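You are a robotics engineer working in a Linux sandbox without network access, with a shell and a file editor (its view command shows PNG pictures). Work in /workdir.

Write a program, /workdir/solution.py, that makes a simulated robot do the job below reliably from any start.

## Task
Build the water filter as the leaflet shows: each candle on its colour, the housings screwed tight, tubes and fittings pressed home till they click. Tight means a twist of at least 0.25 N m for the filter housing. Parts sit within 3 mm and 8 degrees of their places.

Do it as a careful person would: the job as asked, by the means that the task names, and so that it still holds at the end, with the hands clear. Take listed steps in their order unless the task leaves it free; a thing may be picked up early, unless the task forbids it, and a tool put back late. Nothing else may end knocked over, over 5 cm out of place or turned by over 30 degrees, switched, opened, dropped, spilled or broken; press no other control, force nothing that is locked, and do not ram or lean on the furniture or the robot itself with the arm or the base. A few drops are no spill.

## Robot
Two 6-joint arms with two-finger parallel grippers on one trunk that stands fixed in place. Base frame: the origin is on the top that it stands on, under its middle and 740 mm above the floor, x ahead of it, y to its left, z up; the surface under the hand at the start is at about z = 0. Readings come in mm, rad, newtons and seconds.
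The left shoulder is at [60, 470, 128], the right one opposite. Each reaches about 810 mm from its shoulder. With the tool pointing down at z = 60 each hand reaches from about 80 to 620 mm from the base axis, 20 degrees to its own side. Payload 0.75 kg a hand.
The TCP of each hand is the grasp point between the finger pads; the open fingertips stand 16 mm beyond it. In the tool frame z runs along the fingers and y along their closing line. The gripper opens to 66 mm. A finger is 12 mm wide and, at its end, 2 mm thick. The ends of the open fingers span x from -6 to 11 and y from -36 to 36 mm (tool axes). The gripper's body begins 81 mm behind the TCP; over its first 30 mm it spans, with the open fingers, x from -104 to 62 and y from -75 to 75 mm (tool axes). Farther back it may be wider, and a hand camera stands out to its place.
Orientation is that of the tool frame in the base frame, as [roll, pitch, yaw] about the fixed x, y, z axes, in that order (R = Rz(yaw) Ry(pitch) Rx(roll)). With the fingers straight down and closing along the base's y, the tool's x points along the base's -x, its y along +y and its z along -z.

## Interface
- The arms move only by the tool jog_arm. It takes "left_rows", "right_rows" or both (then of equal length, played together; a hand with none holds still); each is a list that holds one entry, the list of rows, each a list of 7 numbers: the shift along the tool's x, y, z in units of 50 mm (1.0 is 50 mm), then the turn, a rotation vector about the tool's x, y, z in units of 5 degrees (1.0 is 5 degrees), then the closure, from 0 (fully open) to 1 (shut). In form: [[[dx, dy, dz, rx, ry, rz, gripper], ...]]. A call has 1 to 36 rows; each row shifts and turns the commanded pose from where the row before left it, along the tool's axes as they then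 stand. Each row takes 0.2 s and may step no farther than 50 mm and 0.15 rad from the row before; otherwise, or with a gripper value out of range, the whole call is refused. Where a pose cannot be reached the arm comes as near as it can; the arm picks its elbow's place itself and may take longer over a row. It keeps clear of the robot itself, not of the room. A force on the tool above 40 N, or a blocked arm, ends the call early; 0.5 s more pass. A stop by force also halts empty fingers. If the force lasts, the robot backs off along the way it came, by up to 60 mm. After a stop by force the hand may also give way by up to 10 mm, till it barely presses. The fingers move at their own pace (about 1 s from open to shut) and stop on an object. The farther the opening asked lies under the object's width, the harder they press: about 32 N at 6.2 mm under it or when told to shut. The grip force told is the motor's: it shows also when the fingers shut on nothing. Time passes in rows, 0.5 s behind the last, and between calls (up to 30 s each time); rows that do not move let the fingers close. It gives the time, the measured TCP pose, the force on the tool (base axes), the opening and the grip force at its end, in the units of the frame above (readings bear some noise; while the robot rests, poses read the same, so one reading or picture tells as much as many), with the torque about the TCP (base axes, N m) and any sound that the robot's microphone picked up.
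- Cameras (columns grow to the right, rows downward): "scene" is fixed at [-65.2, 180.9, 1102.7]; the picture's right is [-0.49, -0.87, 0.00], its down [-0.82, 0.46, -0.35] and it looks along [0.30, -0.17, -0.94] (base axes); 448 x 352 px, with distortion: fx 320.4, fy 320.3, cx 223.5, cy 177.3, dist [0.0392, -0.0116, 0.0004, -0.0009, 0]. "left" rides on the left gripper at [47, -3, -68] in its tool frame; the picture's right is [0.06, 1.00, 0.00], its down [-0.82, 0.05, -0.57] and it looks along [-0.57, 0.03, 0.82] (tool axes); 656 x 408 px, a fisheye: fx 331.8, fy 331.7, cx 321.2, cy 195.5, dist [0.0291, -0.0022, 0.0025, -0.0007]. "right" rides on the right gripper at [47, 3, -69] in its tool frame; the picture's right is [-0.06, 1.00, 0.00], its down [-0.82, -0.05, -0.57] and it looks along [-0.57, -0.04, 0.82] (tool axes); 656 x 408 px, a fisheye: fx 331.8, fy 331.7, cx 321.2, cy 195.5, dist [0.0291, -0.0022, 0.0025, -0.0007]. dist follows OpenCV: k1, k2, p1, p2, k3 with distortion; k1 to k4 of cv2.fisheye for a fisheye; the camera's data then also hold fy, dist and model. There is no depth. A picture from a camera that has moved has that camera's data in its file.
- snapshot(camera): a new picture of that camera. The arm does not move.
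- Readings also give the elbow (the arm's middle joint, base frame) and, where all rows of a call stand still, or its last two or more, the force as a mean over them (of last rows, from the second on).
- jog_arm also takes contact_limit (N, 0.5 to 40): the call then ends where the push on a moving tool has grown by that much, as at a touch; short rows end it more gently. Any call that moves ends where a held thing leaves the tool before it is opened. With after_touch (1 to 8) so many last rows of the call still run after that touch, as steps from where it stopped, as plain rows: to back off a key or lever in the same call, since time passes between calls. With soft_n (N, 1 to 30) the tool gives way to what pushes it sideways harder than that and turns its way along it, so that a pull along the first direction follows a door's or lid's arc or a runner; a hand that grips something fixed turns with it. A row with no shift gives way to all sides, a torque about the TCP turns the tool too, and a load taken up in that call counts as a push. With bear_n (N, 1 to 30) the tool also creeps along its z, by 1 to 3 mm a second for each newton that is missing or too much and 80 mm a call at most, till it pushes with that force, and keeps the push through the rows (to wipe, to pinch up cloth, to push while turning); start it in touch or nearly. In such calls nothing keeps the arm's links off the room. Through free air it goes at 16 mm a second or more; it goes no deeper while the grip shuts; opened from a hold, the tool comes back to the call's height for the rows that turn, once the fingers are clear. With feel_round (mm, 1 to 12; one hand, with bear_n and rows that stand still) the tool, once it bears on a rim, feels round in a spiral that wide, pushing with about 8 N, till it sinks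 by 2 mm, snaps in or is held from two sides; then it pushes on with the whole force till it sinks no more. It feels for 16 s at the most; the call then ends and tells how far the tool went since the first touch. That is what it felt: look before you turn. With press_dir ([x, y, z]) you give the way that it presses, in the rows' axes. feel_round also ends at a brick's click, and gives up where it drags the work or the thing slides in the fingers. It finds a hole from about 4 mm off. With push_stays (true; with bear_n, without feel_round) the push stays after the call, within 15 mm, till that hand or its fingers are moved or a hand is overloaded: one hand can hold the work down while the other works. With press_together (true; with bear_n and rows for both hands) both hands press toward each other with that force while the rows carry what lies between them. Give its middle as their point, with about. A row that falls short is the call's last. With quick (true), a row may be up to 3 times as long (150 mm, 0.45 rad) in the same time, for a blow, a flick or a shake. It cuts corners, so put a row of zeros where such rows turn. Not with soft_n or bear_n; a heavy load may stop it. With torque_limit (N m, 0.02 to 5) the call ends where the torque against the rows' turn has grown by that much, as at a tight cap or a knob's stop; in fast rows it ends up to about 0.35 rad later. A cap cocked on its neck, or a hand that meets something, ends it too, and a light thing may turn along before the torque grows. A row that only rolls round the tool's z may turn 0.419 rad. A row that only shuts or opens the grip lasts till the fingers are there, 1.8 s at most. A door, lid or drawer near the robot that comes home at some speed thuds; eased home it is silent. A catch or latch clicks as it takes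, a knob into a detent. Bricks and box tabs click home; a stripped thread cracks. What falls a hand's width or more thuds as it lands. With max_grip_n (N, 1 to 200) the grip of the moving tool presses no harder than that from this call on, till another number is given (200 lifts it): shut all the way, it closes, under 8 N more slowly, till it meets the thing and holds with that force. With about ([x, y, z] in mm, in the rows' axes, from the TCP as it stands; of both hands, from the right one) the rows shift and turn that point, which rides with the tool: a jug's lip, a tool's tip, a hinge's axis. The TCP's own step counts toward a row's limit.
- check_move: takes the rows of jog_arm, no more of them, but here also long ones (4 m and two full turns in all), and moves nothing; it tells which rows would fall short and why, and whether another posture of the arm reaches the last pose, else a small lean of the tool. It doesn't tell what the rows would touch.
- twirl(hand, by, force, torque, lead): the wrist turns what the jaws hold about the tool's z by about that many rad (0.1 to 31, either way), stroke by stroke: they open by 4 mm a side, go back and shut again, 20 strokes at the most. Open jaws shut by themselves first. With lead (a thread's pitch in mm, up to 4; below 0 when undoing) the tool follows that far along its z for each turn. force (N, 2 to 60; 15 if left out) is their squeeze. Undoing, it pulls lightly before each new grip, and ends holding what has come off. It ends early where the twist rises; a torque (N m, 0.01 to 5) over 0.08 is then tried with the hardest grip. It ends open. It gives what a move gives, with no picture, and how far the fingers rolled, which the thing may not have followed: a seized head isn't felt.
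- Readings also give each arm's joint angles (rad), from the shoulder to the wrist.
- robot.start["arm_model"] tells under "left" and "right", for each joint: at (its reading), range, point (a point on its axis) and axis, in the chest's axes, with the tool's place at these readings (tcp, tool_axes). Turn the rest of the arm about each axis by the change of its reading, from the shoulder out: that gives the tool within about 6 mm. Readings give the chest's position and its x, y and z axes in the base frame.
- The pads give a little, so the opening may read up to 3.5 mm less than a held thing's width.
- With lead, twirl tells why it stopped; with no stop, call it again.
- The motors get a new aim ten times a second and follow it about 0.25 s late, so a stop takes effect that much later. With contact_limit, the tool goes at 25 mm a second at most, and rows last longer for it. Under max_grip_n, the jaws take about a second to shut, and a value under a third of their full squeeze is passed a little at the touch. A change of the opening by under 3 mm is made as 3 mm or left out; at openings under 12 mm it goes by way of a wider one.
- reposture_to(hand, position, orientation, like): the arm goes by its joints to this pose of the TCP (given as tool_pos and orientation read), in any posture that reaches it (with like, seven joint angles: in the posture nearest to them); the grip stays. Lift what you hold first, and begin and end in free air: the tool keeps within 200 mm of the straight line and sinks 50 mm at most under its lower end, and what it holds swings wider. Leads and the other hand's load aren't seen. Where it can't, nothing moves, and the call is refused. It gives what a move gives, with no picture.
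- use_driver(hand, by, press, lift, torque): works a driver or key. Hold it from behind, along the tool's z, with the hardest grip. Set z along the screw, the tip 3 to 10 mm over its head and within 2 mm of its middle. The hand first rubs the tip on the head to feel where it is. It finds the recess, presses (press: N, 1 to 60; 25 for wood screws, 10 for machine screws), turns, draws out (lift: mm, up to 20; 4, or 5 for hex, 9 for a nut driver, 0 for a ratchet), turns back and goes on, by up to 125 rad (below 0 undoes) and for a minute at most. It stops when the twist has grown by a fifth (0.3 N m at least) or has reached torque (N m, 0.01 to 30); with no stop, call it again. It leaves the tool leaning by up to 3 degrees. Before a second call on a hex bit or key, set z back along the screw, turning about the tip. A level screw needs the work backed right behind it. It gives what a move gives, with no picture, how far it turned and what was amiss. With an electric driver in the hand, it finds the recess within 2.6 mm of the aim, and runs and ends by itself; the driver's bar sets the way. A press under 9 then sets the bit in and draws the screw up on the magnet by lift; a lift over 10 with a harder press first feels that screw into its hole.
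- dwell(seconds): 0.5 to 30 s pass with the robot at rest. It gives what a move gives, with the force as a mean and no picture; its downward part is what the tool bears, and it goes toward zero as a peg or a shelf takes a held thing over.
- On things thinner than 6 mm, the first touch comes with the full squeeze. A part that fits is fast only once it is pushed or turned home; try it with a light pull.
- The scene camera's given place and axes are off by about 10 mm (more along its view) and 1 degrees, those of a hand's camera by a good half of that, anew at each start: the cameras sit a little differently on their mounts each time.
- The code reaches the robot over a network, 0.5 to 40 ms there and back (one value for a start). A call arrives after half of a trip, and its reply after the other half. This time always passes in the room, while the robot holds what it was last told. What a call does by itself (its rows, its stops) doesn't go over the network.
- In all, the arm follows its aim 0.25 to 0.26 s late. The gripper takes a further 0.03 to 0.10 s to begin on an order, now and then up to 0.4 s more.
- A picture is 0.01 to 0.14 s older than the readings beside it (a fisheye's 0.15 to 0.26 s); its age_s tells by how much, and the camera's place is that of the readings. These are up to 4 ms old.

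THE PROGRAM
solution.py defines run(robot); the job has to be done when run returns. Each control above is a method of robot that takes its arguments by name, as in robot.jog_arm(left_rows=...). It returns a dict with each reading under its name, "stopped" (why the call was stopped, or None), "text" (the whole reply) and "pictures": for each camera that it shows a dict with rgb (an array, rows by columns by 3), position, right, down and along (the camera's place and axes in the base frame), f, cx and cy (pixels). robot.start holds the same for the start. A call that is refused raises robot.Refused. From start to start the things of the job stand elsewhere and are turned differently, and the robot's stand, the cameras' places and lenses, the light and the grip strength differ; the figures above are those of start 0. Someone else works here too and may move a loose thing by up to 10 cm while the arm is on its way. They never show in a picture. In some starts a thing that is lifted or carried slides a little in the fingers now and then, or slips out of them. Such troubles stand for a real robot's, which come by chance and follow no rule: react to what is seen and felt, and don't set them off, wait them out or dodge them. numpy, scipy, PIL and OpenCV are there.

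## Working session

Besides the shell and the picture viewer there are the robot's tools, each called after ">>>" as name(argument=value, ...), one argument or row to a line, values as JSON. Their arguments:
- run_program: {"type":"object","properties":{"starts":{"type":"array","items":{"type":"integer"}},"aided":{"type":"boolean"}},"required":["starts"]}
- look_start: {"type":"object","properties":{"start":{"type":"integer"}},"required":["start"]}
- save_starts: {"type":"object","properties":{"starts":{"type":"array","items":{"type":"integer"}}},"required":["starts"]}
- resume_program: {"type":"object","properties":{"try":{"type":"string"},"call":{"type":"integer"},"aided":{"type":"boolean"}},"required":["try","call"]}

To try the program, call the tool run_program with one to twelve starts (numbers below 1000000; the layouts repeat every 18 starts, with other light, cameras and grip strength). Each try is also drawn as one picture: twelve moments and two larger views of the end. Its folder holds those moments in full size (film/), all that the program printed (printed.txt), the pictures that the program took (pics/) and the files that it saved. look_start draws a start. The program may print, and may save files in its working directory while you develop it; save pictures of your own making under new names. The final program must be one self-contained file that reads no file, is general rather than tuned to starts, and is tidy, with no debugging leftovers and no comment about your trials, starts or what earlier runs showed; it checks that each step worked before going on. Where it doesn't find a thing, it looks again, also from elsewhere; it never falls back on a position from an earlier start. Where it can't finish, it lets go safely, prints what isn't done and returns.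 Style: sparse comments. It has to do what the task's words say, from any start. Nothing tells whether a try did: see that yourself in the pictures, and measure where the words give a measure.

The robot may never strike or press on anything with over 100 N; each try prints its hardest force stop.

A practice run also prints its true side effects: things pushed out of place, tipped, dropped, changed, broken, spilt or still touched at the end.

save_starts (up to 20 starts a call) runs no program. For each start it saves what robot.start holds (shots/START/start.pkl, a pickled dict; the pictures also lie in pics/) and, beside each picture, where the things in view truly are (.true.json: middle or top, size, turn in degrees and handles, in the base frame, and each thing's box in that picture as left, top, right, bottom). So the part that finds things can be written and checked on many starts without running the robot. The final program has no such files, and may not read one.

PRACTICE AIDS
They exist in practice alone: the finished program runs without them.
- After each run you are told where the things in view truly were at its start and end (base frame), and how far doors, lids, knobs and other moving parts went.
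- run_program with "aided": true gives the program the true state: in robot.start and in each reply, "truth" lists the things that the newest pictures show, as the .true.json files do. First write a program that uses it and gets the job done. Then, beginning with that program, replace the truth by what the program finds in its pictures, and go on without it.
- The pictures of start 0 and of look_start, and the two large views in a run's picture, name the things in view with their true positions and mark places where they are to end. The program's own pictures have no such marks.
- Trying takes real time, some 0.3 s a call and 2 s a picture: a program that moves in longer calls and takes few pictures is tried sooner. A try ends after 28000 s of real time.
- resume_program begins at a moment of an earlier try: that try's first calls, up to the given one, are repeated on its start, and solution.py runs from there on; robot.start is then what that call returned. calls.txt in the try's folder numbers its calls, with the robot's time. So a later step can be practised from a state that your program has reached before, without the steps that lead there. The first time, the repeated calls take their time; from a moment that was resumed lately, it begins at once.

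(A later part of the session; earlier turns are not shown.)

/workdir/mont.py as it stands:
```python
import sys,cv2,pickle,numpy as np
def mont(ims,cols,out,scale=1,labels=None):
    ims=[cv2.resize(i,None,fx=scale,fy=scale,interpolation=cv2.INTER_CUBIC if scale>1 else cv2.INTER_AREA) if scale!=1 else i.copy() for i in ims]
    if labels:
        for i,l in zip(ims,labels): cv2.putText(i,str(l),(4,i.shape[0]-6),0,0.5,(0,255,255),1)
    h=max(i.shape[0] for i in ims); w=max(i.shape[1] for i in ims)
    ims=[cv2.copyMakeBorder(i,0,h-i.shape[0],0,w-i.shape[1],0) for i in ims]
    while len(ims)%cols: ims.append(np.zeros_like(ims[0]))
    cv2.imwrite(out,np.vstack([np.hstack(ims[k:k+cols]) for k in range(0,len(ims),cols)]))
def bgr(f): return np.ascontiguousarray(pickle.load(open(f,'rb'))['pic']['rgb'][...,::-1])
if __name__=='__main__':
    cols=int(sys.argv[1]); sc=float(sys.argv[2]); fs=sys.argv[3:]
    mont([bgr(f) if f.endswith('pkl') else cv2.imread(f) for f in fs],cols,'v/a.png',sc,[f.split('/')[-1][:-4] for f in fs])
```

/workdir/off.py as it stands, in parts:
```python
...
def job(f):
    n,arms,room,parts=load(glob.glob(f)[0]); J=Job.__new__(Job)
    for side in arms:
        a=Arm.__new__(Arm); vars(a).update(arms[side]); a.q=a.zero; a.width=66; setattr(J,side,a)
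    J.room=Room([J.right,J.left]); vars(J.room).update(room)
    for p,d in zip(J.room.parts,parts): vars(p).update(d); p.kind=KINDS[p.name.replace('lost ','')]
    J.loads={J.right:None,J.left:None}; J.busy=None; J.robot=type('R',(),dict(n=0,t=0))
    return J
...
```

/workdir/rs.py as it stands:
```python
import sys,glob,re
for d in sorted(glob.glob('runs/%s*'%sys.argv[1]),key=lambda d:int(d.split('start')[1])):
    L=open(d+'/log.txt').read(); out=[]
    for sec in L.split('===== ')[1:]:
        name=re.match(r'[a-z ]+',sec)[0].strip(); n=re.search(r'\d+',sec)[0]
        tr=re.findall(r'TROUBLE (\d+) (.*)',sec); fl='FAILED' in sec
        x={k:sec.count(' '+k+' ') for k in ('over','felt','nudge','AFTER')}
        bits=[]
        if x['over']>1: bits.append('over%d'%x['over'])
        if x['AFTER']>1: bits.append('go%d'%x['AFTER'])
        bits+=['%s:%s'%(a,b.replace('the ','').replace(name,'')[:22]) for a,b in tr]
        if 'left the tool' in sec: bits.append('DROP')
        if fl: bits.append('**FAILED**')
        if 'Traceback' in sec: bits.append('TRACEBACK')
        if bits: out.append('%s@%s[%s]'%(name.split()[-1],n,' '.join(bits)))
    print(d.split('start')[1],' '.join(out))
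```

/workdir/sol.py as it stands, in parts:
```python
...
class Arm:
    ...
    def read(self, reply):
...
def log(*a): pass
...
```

```bash
cd /workdir && export OMP_NUM_THREADS=1 && python3 rs.py 028; cat rn.py; python3 rn.py 2>&1 | head -50; cat fallen.py idx.py | head -60
```

```text
37 ring@61[go2 118:hand does not get to  135:hand does not get to  **FAILED**] ring@142[go4] ring@219[go2] bung@449[over2 go2] housing@744[774:no  is found]
38 
39 ring@61[go2] ring@111[go2] ring@156[go2] slide@309[339:no bung is found] slide@339[369:no bung is found] slide@369[399:no bung is found **FAILED**] bung@438[444: cannot be reached 451: cannot be reached 458: cannot be reached 464: cannot be reached **FAILED**] bung@465[468: cannot be reached 471: cannot be reached 475: cannot be reached 479: cannot be reached **FAILED**] housing@480[486: is not where it was] knob@943[go2]
40 ring@95[go3]
41 ring@96[go2] tube@643[over4 692: has missed its socket 714: has missed its socket 787:no  is found **FAILED**]
42 ring@88[go2] ring@135[go2] housing@410[423:right arm met somethin 469:no  is found 500:no  is found 530:no  is found DROP **FAILED**] housing@531[576:no  is found 607:no  is found 637:no  is found 667:no  is found **FAILED**] housing@668[713:no  is found 743:no  is found 773:no  is found 803:no  is found **FAILED**]
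43 ring@61[go3] ring@125[go3] ring@183[go2]
44 ring@97[go2] ring@150[go2] knob@886[over3]
45 ring@61[go3]
46 ring@61[74:right arm met somethin 123:no  is found 153:no  is found 183:no  is found DROP **FAILED**] ring@184[go2] ring@231[go3] housing@521[over2 553: does not get down to ] tube@812[832:right arm met somethin 879:no  is found 899:no  is found 918:no  is found DROP **FAILED**]
47 ring@61[go3] bung@296[over2]
48 knob@830[over2 go2 856: is not in fingers]
import sys,re,glob
import numpy as np
def nums(s): return [float(x) for x in re.findall(r'-?\d+\.?\d*',s)]
for f in sorted(glob.glob(f'runs/{sys.argv[1]}*/log.txt')):
    for sec in open(f).read().split('===== ring')[1:]:
        sec=sec.split('=====')[0]
        if 'nudge' not in sec: continue
        out=f.split('/')[1][9:]
        for l in sec.split('\n'):
            if l.startswith(' AFTER'):
                a=nums(l); t=np.hypot(*a[4:6]); o=np.array([-a[5],a[4]])/t
                out+='\n   %d: t%.0f hi%.1f o%.1f >'%(a[0],t,32.8+a[3]+26.2*np.sin(np.radians(t)),a[1:3]@o-2*np.sin(np.radians(t))) if a[3]>2.4 or t>6 else ' HOME'
            if l.startswith(' nudge'):
                a=nums(l); out+=' (z%.1f F%.0f t%.0f)'%(55-a[2],a[8],a[13] if len(a)>13 else -1)
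        print(out.replace('\n  ','',1))
Traceback (most recent call last):
  File "/workdir/rn.py", line 4, in <module>
    for f in sorted(glob.glob(f'runs/{sys.argv[1]}*/log.txt')):
                                      ~~~~~~~~^^^
IndexError: list index out of range
from idx import *
import re
CASES=[]
for s in (30,32,36):
    run='027_start%d'%s; L=open(f'runs/{run}/log.txt').read()
    for sec in L.split('===== drop ')[1:]:
        name=re.match(r'[a-z ]+',sec)[0].strip(); m=re.search(r'dropped at \[(.*?)\]',sec)
        if not m: continue
        at=np.array(m[1].split(),float)[:3]; ns=list(map(int,re.findall(r' look (\d+)',sec)))
        if not ns: continue
        old=[t['centre'] for k,v in IDX.items() if k[0]==run and k[1]<ns[0] for t in v['truth']]
        ts=[t for n in ns for t in IDX[run,n]['truth'] if TN.get(name,name) in t['name'] and min(np.linalg.norm(np.subtract(old,t['centre']),axis=1))>4]
        CASES.append((run,name,at,ns,ts[-1] if ts else None))
CASES.append(('027_start22','ring',np.array([331.,-442,50]),[123,126],[t for t in IDX['027_start22',123]['truth'] if t['tilt']>20][0]))
CASES.sort(key=lambda c:c[1].split()[-1])
if __name__=='__main__':
    ims=[]
    for run,name,at,ns,t in CASES:
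        print(run[9:],name[:7],t and (int(np.linalg.norm(t['centre'][:2]-at[:2])),list(map(int,t['foot_top_z'])),t['tilt']),end=' | ')
        if t and (t['tilt']>10 or name=='ring'):
            p=PP((run,ns[-1])); im=show(p,[],1.5,(apply(frame(run),t['centre']),54)) if name in('bung','knob','elbow','gauge') else show(p,[],1,(apply(frame(run),t['centre']),81)); ims.append(im)
    mont(ims,8,'v/a.png')
from off import *
import os
IDX=load('idx.pkl') if os.path.exists('idx.pkl') else {}
if __name__=='__main__':
    for f in sorted(glob.glob('runs/02[4-9]_start*/p[0-9]*.pkl')+glob.glob('runs/0[3-9]*_start*/p[0-9]*.pkl')):
        k=(f.split('/')[1],int(f[-8:-4]))
        if k not in IDX:
            d=load(f); IDX[k]=dict(cam=d['tool']@d['mount'],tool=d['tool'],width=d['width'],truth=d['truth'] or [],side=d['side'])
    pickle.dump(IDX,open('idx.pkl','wb')); print(len(IDX))
def views(name,maxd=250,cond=lambda t:True):
    out=[]
    for k,v in IDX.items():
        for t in v['truth']:
            if name in t['name'] and cond(t):
                c=apply(inv(v['cam']),t['centre']); d=np.linalg.norm(c)
                if d<maxd and c[2]>0 and abs(c[0]/c[2])<1.2 and -.62<c[1]/c[2]<.3: out.append((k,t,d))
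    return out
def PP(k):
    d=load(f'/workdir/runs/{k[0]}/p{k[1]:04d}.pkl'); p=Picture(d['data'],d['tool'],d['mount'],d['width'],cast(k[0],d['side'])); p.q=d['q']; p.truth=d['truth']; p.side=d['side']; p.n='%s/%d'%(k[0][9:],k[1]); p.mask_fingers(); return p
def true_T(t,c,tiltx=0):
    return upright(t['centre'],t['yaw']+90)@turn('x',tiltx)@pose(p=-np.array(c,float))
TN={'cream candle':'sediment','black candle':'carbon','green candle':'mineral'}
_F={}
def frame(run):
    "my frame <- true frame"
    if run not in _F:
        J=job(sorted(glob.glob(f'runs/{run}/s0*.pkl'))[0]); ts=[t for k,v in IDX.items() if k[0]==run and k[1]<61 for t in v['truth']]; a=[];b=[]
        for p in J.room.parts:
            c=[t['centre'][:2] for t in ts if TN.get(p.name,p.name) in t['name']]
            if p.T is not None and c and p.sort not in('elbow','spout'):
                c=min(c,key=lambda c:np.linalg.norm(c-p.T[:2,3]))
                if np.linalg.norm(c-p.T[:2,3])<25: a.append(c); b.append(p.T[:2,3])
        a=np.c_[a,np.zeros(len(a))]; x=least_squares(lambda x:(apply(upright([*x[:2],0],x[2]),a)[:,:2]-b).ravel(),[0,0,0],loss='soft_l1').x
        _F[run]=upright([*x[:2],0],x[2])
    return _F[run]
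```

```bash
cd /workdir && export OMP_NUM_THREADS=1 && python3 rn.py 028; awk '/===== ring 61/,/===== ring 142/' runs/028_start37/log.txt | cut -c1-150 | tail -22; cat off.py
```

```text
37 87: t19 hi51.0 o-0.9 > (z50.1 F9 t15) (z49.6 F15 t14) (z47.6 F19 t3)
   106: t5 hi37.6 o-5.2 >
37 175: t19 hi50.6 o-1.2 > (z48.5 F13 t13) (z48.2 F20 t12) (z47.5 F32 t11)
   190: t11 hi46.2 o0.3 > (z47.4 F8 t11) (z44.0 F10 t10) (z43.9 F21 t10)
   202: t10 hi44.0 o0.1 > (z46.4 F4 t10) (z42.3 F1 t7) (z36.6 F2 t0) HOME
37 250: t10 hi45.3 o-0.0 > (z44.5 F2 t8) (z44.0 F5 t0) (z39.0 F11 t0) HOME
39 91: t13 hi47.4 o-0.4 > (z47.2 F4 t10) (z43.6 F3 t10) (z41.9 F13 t9) HOME
39 139: t9 hi45.1 o0.2 > (z44.5 F3 t9) (z43.8 F2 t0) (z43.6 F19 t0) HOME
39 191: t9 hi43.9 o0.0 > (z47.1 F3 t9) (z44.5 F10 t0) (z44.4 F26 t0) HOME
40 124: t16 hi49.7 o-1.1 > (z48.6 F12 t13) (z48.4 F20 t12) (z48.2 F0 t11)
   137: t4 hi43.5 o0.1 > (z45.0 F4 t0) (z44.5 F10 t0) (z44.3 F19 t0) HOME
41 124: t6 hi42.3 o0.2 > (z46.5 F3 t8) (z44.0 F6 t0) (z44.0 F13 t0) HOME
42 117: t8 hi42.8 o-0.1 > (z44.6 F2 t9) (z44.1 F10 t8) (z37.5 F3 t0) HOME
42 173: t9 hi44.5 o0.1 > (z45.5 F5 t9) (z44.1 F7 t0) (z44.0 F18 t0) HOME
43 94: t20 hi51.5 o-1.5 > (z46.3 F6 t10) (z44.4 F3 t9) (z44.4 F15 t10)
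   107: t10 hi44.0 o0.3 > (z49.6 F2 t10) (z45.5 F5 t9) (z44.4 F14 t0) HOME
43 153: t17 hi49.2 o-0.9 > (z47.0 F2 t10) (z44.4 F6 t9) (z44.3 F18 t9)
   169: t9 hi43.2 o-0.0 > (z45.6 F3 t9) (z44.0 F4 t8) (z37.4 F4 t0) HOME
43 215: t7 hi42.4 o0.2 > (z44.4 F4 t7) (z44.3 F3 t0) (z44.2 F20 t0) HOME
44 130: t15 hi48.4 o-0.7 > (z44.9 F4 t10) (z44.5 F7 t0) (z44.5 F21 t0) HOME
44 181: t13 hi47.2 o-0.4 > (z46.0 F4 t10) (z44.8 F9 t11) (z42.7 F20 t10) HOME
45 91: t20 hi51.6 o-1.2 > (z48.7 F10 t11) (z47.0 F10 t12) (z44.5 F18 t11)
   107: t10 hi44.8 o0.1 > (z46.3 F2 t9) (z41.0 F3 t0) (z39.6 F10 t0) HOME
46 218: t13 hi47.2 o-0.3 > (z44.7 F3 t0) (z44.2 F8 t0) (z44.2 F17 t0) HOME
46 262: t9 hi45.4 o-0.0 > (z45.4 F4 t9) (z44.7 F10 t10) (z44.6 F22 t10)
   274: t9 hi44.3 o-0.2 > (z44.5 F3 t8) (z44.2 F7 t0) (z44.2 F22 t0) HOME
47 94: t12 hi46.6 o-0.7 > (z48.3 F13 t12) (z48.2 F14 t12) (z47.9 F23 t11)
   107: t3 hi40.3 o0.6 > (z45.5 F4 t8) (z43.5 F1 t0) (z39.8 F5 t0) HOME
 head [ 0.35 -0.64 -0.21 -0.12 -0.05 -0.07] 144 166
 nudge [-1.18  0.84  4.91 -0.34 -0.61  0.34] [1.5 0.6 9.1] TRUE [286.0, -82.0] z[30.0, 52.0] tilt 15 yaw -41.0
 nudge [-1.02  1.01  5.43 -0.46 -0.6   0.22] [ 0.1 -3.7 15.2] TRUE [286.0, -82.0] z[30.0, 51.0] tilt 14 yaw -41.0
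 nudge [-0.25  2.07  7.39 -0.75 -0.82  0.26] [-0.2  1.1 18.7] TRUE [285.0, -81.0] z[40.0, 48.0] tilt 3 yaw -40.0
 head [ 0.62 -0.73  0.12 -0.16 -0.02 -0.07] 166 217
 AFTER ring 106 [-2.34  5.36  2.42 -2.99 -4.31  0.43] 51 74 TRUE [278.0, -78.0] z[29.0, 56.0] tilt 22 yaw -34.0 
 confirm 109 [ 1.6   2.27 -0.2  -7.38 -3.56  2.65] 73 120
 plan ('right', -30, 60, -8, 0, (3.75, -26.1), 65.1, 1.4)
 track 112 [-2.38 -3.51  0.22  0.02  0.02  0.  ] 37 94
 track 115 [ 0.38 -0.38  0.29  0.04  0.02  0.  ] 37 85
   #118 t=129 jog_arm stopped in row 2 (right hand): the force on the tool passed its limit at 41 N (the readings are from after the stop) []
 at [  0.03   0.32 -12.05   0.14  -0.99   0.03]
 TROUBLE 118 the hand does not get to the ring
 confirm 124 [ 4.03 -2.37  0.33 -3.64  0.6  -3.9 ] 93 120
 plan ('right', -15, 60, -8, 0, (3.75, -26.1), 68.8, 1.4)
 track 127 [-1.77 -1.95  1.26 -0.08  0.05  0.  ] 55 96
 track 130 [ 0.42 -0.14  1.53 -0.21  0.01  0.  ] 76 83
 at [-1.69  1.79 -9.15 -0.15 -1.27  0.3 ]
 TROUBLE 135 the hand does not get to the ring
FAILED install ('ring',) the ring could not be fitted
STATE 142
===== ring 142 157.6
from sol import *
import pickle,glob
from mont import mont
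np.set_printoptions(precision=2, suppress=True, linewidth=200)
def load(f): return pickle.load(open(f,'rb'))
def dg(T):
    x = to_vec(T); return np.r_[x[:3], np.degrees(x[3:])]
_C={}
def cast(run,side):
    if (run,side) not in _C:
        ds=[d for d in map(load,sorted(glob.glob(f'/workdir/runs/{run}/p00[0-5]*.pkl'))) if d['side']==side][1:6]
        _C[run,side]=np.median([Picture(d['data'],0,0,0).cast for d in ds],0) if ds else None
    return _C[run,side]
def P(run,n):
    d=load(glob.glob(f'/workdir/runs/{run}*/p{n:04d}.pkl')[0]); p=Picture(d['data'],d['tool'],d['mount'],d['width'],cast(run,d['side'])); p.q=d['q']; p.truth=d['truth']; p.side=d['side']; p.n=n; p.mask_fingers(); return p
def show(p,items=(),scale=1,crop=None,reach=2):
    im=cv2.resize(np.ascontiguousarray(p.data['rgb'][...,::-1]),None,fx=scale,fy=scale,interpolation=cv2.INTER_CUBIC)
    def dots(uv,col):
        for q in (np.asarray(uv).reshape(-1,2)+.5)*scale-.5:
            if 0<=q[0]<im.shape[1]-1 and 0<=q[1]<im.shape[0]-1: im[int(q[1]):int(q[1])+2,int(q[0]):int(q[0])+2]=col
    for T,model in items:
        Tc=inv(p.camera)@T
        if not callable(model): dots(p.project(apply(Tc,model)),(255,0,255)); continue
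        for e in model(inv(Tc)[:3,3]):
            dots(p.project(apply(Tc,e.points)),(0,0,255)); dots(p.trace(Tc,e,reach)[1],(0,255,0))
    if crop is not None:
        c,h=crop; c=np.asarray(c,float)
        if len(c)==3: c=p.project(apply(inv(p.camera),c))
        im=cv2.getRectSubPix(im,(int(2*h*scale),int(2*h*scale)),tuple(float(round(v*scale))+.5 for v in c))
    cv2.putText(im,str(p.n),(3,14),0,.5,(0,255,255),1)
    return im
def rect(p,T,ax,ay,rx,ry,s=2,step=20):
    X,Y=np.meshgrid(np.arange(rx[0],rx[1],1/s),np.arange(ry[0],ry[1],1/s))
    Q=X[...,None]*np.array(ax,float)+Y[...,None]*np.array(ay,float)
    uv=p.project(apply(inv(p.camera)@T,Q)).astype(np.float32)
    im=cv2.remap(np.ascontiguousarray(p.data['rgb'][...,::-1]),uv,None,cv2.INTER_CUBIC)
    ov=im.copy()
    for x in np.arange(np.ceil(rx[0]/step)*step,rx[1],step):
        u=int((x-rx[0])*s); cv2.line(ov,(u,0),(u,9999),(0,255,0),1); cv2.putText(im,'%d'%x,(u+1,10),0,.33,(0,0,255),1)
    for y in np.arange(np.ceil(ry[0]/step)*step,ry[1],step):
        v=int((y-ry[0])*s); cv2.line(ov,(0,v),(9999,v),(0,255,0),1); cv2.putText(im,'%d'%y,(1,v-1),0,.33,(0,0,255),1)
    return cv2.addWeighted(im,.8,ov,.2,0)
def job(f):
    n,arms,room,parts=load(glob.glob(f)[0]); J=Job.__new__(Job)
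    for side in arms:
        a=Arm.__new__(Arm); vars(a).update(arms[side]); a.q=a.zero; a.width=66; setattr(J,side,a)
    J.room=Room([J.right,J.left]); vars(J.room).update(room)
    for p,d in zip(J.room.parts,parts): vars(p).update(d); p.kind=KINDS[p.name.replace('lost ','')]
    J.loads={J.right:None,J.left:None}; J.busy=None; J.robot=type('R',(),dict(n=0,t=0))
    return J
if __name__=='__main__':
    import sys
    mont([show(P(sys.argv[1],int(n))) for n in sys.argv[3:]],int(sys.argv[2]),'/workdir/v/a.png')
def J_at(run,n):
    fs=[f for f in sorted(glob.glob(f'/workdir/runs/{run}/s[0-9]*.pkl')) if int(f[-8:-4])<=n]; return job(fs[-1])
```

```bash
cd /workdir && export OMP_NUM_THREADS=1 && cat > hs.py <<'E'
import sys,re,glob,collections
import numpy as np
S=collections.defaultdict(list)
for f in sorted(glob.glob(f'runs/{sys.argv[1]}*/log.txt')):
    for sec in open(f).read().split('===== ')[1:]:
        name=re.match(r'[a-z ]+',sec)[0].split()[-1]; L=sec.split('\n')
        for l,m in zip(L,L[1:]):
            w=l.split()
            if w and w[0] in('hand','track','head') and w[1]!='again':
                S[name,w[0]+('*' if m.startswith(' seen') else '')].append((int(w[-2])/max(int(w[-1]),1),int(w[-1]),f.split('/')[1][9:]+'/'+w[1]))
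for k in sorted(S,key=lambda k:k[::-1]):
    v=sorted(S[k]); print(*k,len(v),'med %.2f n%d'%(v[len(v)//2][0],np.median([x[1] for x in v])),' '.join('%.2f@%s'%(a,c.split('[')[0]) for a,b,c in v[:3]))
E
python3 hs.py 028; cat dry.py; python3 -c "
from off import *
J=job('runs/028_start41/s0061.pkl'); print(J.right.limits)"
```

```text
bung hand 36 med 0.86 n45 0.44@44/406 0.52@37/544 0.53@44/374
candle hand 36 med 0.80 n110 0.69@37/290 0.69@44/246 0.71@41/225
elbow hand 12 med 0.84 n85 0.73@42/953 0.74@47/825 0.78@37/1007
gauge hand 12 med 0.99 n88 0.98@38/706 0.98@43/802 0.98@40/760
housing hand 68 med 0.81 n90 0.70@39/514 0.72@44/543 0.72@40/523
knob hand 15 med 0.79 n57 0.37@39/960 0.54@48/846 0.57@42/1014
ring hand 35 med 0.99 n64 0.95@43/141 0.96@47/141 0.96@47/77
spout hand 12 med 0.96 n118 0.91@40/847 0.92@45/830 0.93@41/937
tube hand 26 med 0.83 n128 0.22@41/720 0.24@41/698 0.30@41/675
bung hand* 36 med 0.82 n45 0.49@42/397 0.53@44/414 0.56@37/550
candle hand* 36 med 0.80 n110 0.70@40/210 0.70@37/302 0.70@42/219
elbow hand* 12 med 0.87 n85 0.80@43/880 0.83@37/1020 0.84@48/802
gauge hand* 12 med 1.00 n88 0.95@44/788 0.99@38/711 0.99@39/850
knob hand* 16 med 0.77 n58 0.22@39/965 0.23@39/976 0.60@42/1025
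spout hand* 12 med 0.86 n118 0.77@38/798 0.78@47/860 0.78@40/855
tube hand* 26 med 0.76 n123 0.26@41/692 0.27@41/714 0.29@41/737
bung head 71 med 0.81 n204 0.65@44/ 0.66@41/ 0.66@37/
candle head 72 med 0.72 n135 0.51@48/ 0.54@41/ 0.57@45/
elbow head 12 med 0.79 n159 0.74@47/ 0.74@48/ 0.74@44/
gauge head 12 med 0.81 n313 0.48@42/ 0.76@46/ 0.77@41/
housing head 101 med 0.81 n131 0.50@45/ 0.54@43/ 0.57@44/
knob head 19 med 0.69 n117 0.53@42/ 0.56@48/ 0.57@48/
ring head 124 med 0.81 n172 0.50@42/ 0.51@37/ 0.52@45/
spout head 12 med 0.74 n259 0.49@42/ 0.64@40/ 0.64@45/
tube head 27 med 0.86 n153 0.71@42/ 0.77@41/ 0.78@37/
bung track 70 med 0.94 n70 0.67@38/326 0.74@38/358 0.74@47/383
candle track 72 med 0.83 n137 0.67@45/200 0.69@44/205 0.70@38/172
elbow track 24 med 0.78 n118 0.68@43/856 0.69@47/812 0.71@43/853
gauge track 24 med 0.96 n113 0.92@43/795 0.93@48/718 0.94@40/753
housing track 69 med 0.78 n102 0.11@39/486 0.57@44/613 0.59@46/530
knob track 26 med 0.73 n88 0.36@45/858 0.39@44/895 0.47@48/869
ring track 76 med 0.99 n90 0.39@37/112 0.44@37/115 0.57@37/127
slide track 8 med 0.99 n70 0.83@44/313 0.93@46/404 0.94@37/406
spout track 46 med 0.93 n54 0.72@42/926 0.72@38/742 0.73@38/745
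tube track 48 med 0.92 n128 0.55@46/930 0.61@46/927 0.76@40/681
import sys,time
from off import *
import sol
def drive(a,goals,*x,**k): a.q=goals[-1]; a.width=66*(1-a.closure)
Arm.drive=drive; Arm.may_go=lambda a,T:True
def dry(f,only=None):
    J=job(f); R=J.room; out=[]; sol.log=lambda *a: out.append('tight%d@%s'%(a[1],sys._getframe(2).f_code.co_name) if 'tight' in a[0] else '' if '==' in a[0] else ' '.join(map(lambda v:v if isinstance(v,str) else '%.0f'%v,a))); R.leaflet=(R.leaflet[0]@shift(y=R.leaflet[1]-214),214)
    R.parts[-1].T=R.parts[-1].T@shift(3)
    for a in (J.right,J.left): a.q=a.joints_for(hand_at([280,np.sign(a.points[0,1])*400,260])); a.closure=0
    def grasp(a,part,place,look=False):
        J.chosen=None; e,G,part.place=J.plan(a,part,place); ch=J.chosen
        if e>12 or part.sort in only[:2]: out.append('%s %s %s'%(part.sort,round(e) if e<1e9 else 'inf',ch and (ch[0][0],)+ch[1:5]+ch[6:]))
        if G is None: raise Trouble('noplan')
        J.use(a); a.closure=0
        if look:
            T=vantage(R,a,part.T[:2,3])
            if T is None: out.append('NOVANTAGE')
            else: travel(R,a,T)
        h=HOLDS[part.sort]; a.closure=1-h.opening/66; travel(R,a,part.T@G@shift(z=-50)); part.hold=inv(G); J.loads[a]=part
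        a.closure=1-h.width/66; a.move(part.T@G)
    J.grasp=grasp
    def grip(a,w): a.closure=1-w/66; a.width=w
    Arm.grip=grip; Arm.look=lambda a:None; R.confirm=lambda p,s: out.append('see tilt%.0f gap%.0f'%(tilt_of(J.left.tool@DOWN),R.gaps(apply(s.T,HOOK),R.posts(s)).min()))
    def put(a,part):
        travel(R,a,shift(z=SOCKETS[part.sort].entry+18)@R.head@part.place@inv(part.hold),part)
        a.move(R.head@part.place@inv(part.hold)@shift(z=-80 if part.sort=='spout' else -40)); part.T=R.head@part.place; part.hold=J.loads[a]=None
    for name,place in STEPS:
        part=next(p for p in R.parts if p.name==name and not p.done)
        try:
            if only and part.sort not in only: raise Trouble('')
            if part.T is None: raise Trouble('unknown')
            if name=='elbow': J.fetch_spout()
            a=J.choose_arm(part,place)
            if part.hold is None: grasp(a,part,place,name!='spout'); a.move(shift(z=HOLDS[part.sort].draw+15)@a.tool)
            put(a,part)
        except Trouble as t:
            if str(t): out.append('!! %s %s'%(name,t))
        part.T=R.head@place; part.hold=None; part.fitted=part.done=True
        for a in J.loads:
            if J.loads[a] is part: J.loads[a]=None
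    print(f.split('/')[1][9:],'|'.join(out).replace(', ',',').replace("'",''),flush=True)
if __name__=='__main__':
    from multiprocessing import Pool
    from functools import partial
    Pool(2).map(partial(dry,only=sys.argv[1:]),sorted(glob.glob('runs/02[14]_*/s0061.pkl')),1)
[[-3.05  3.05]
 [-1.82  1.22]
 [ 0.03  3.11]
 [-3.05  3.05]
 [-1.83  2.2 ]
 [-3.05  3.05]]
```

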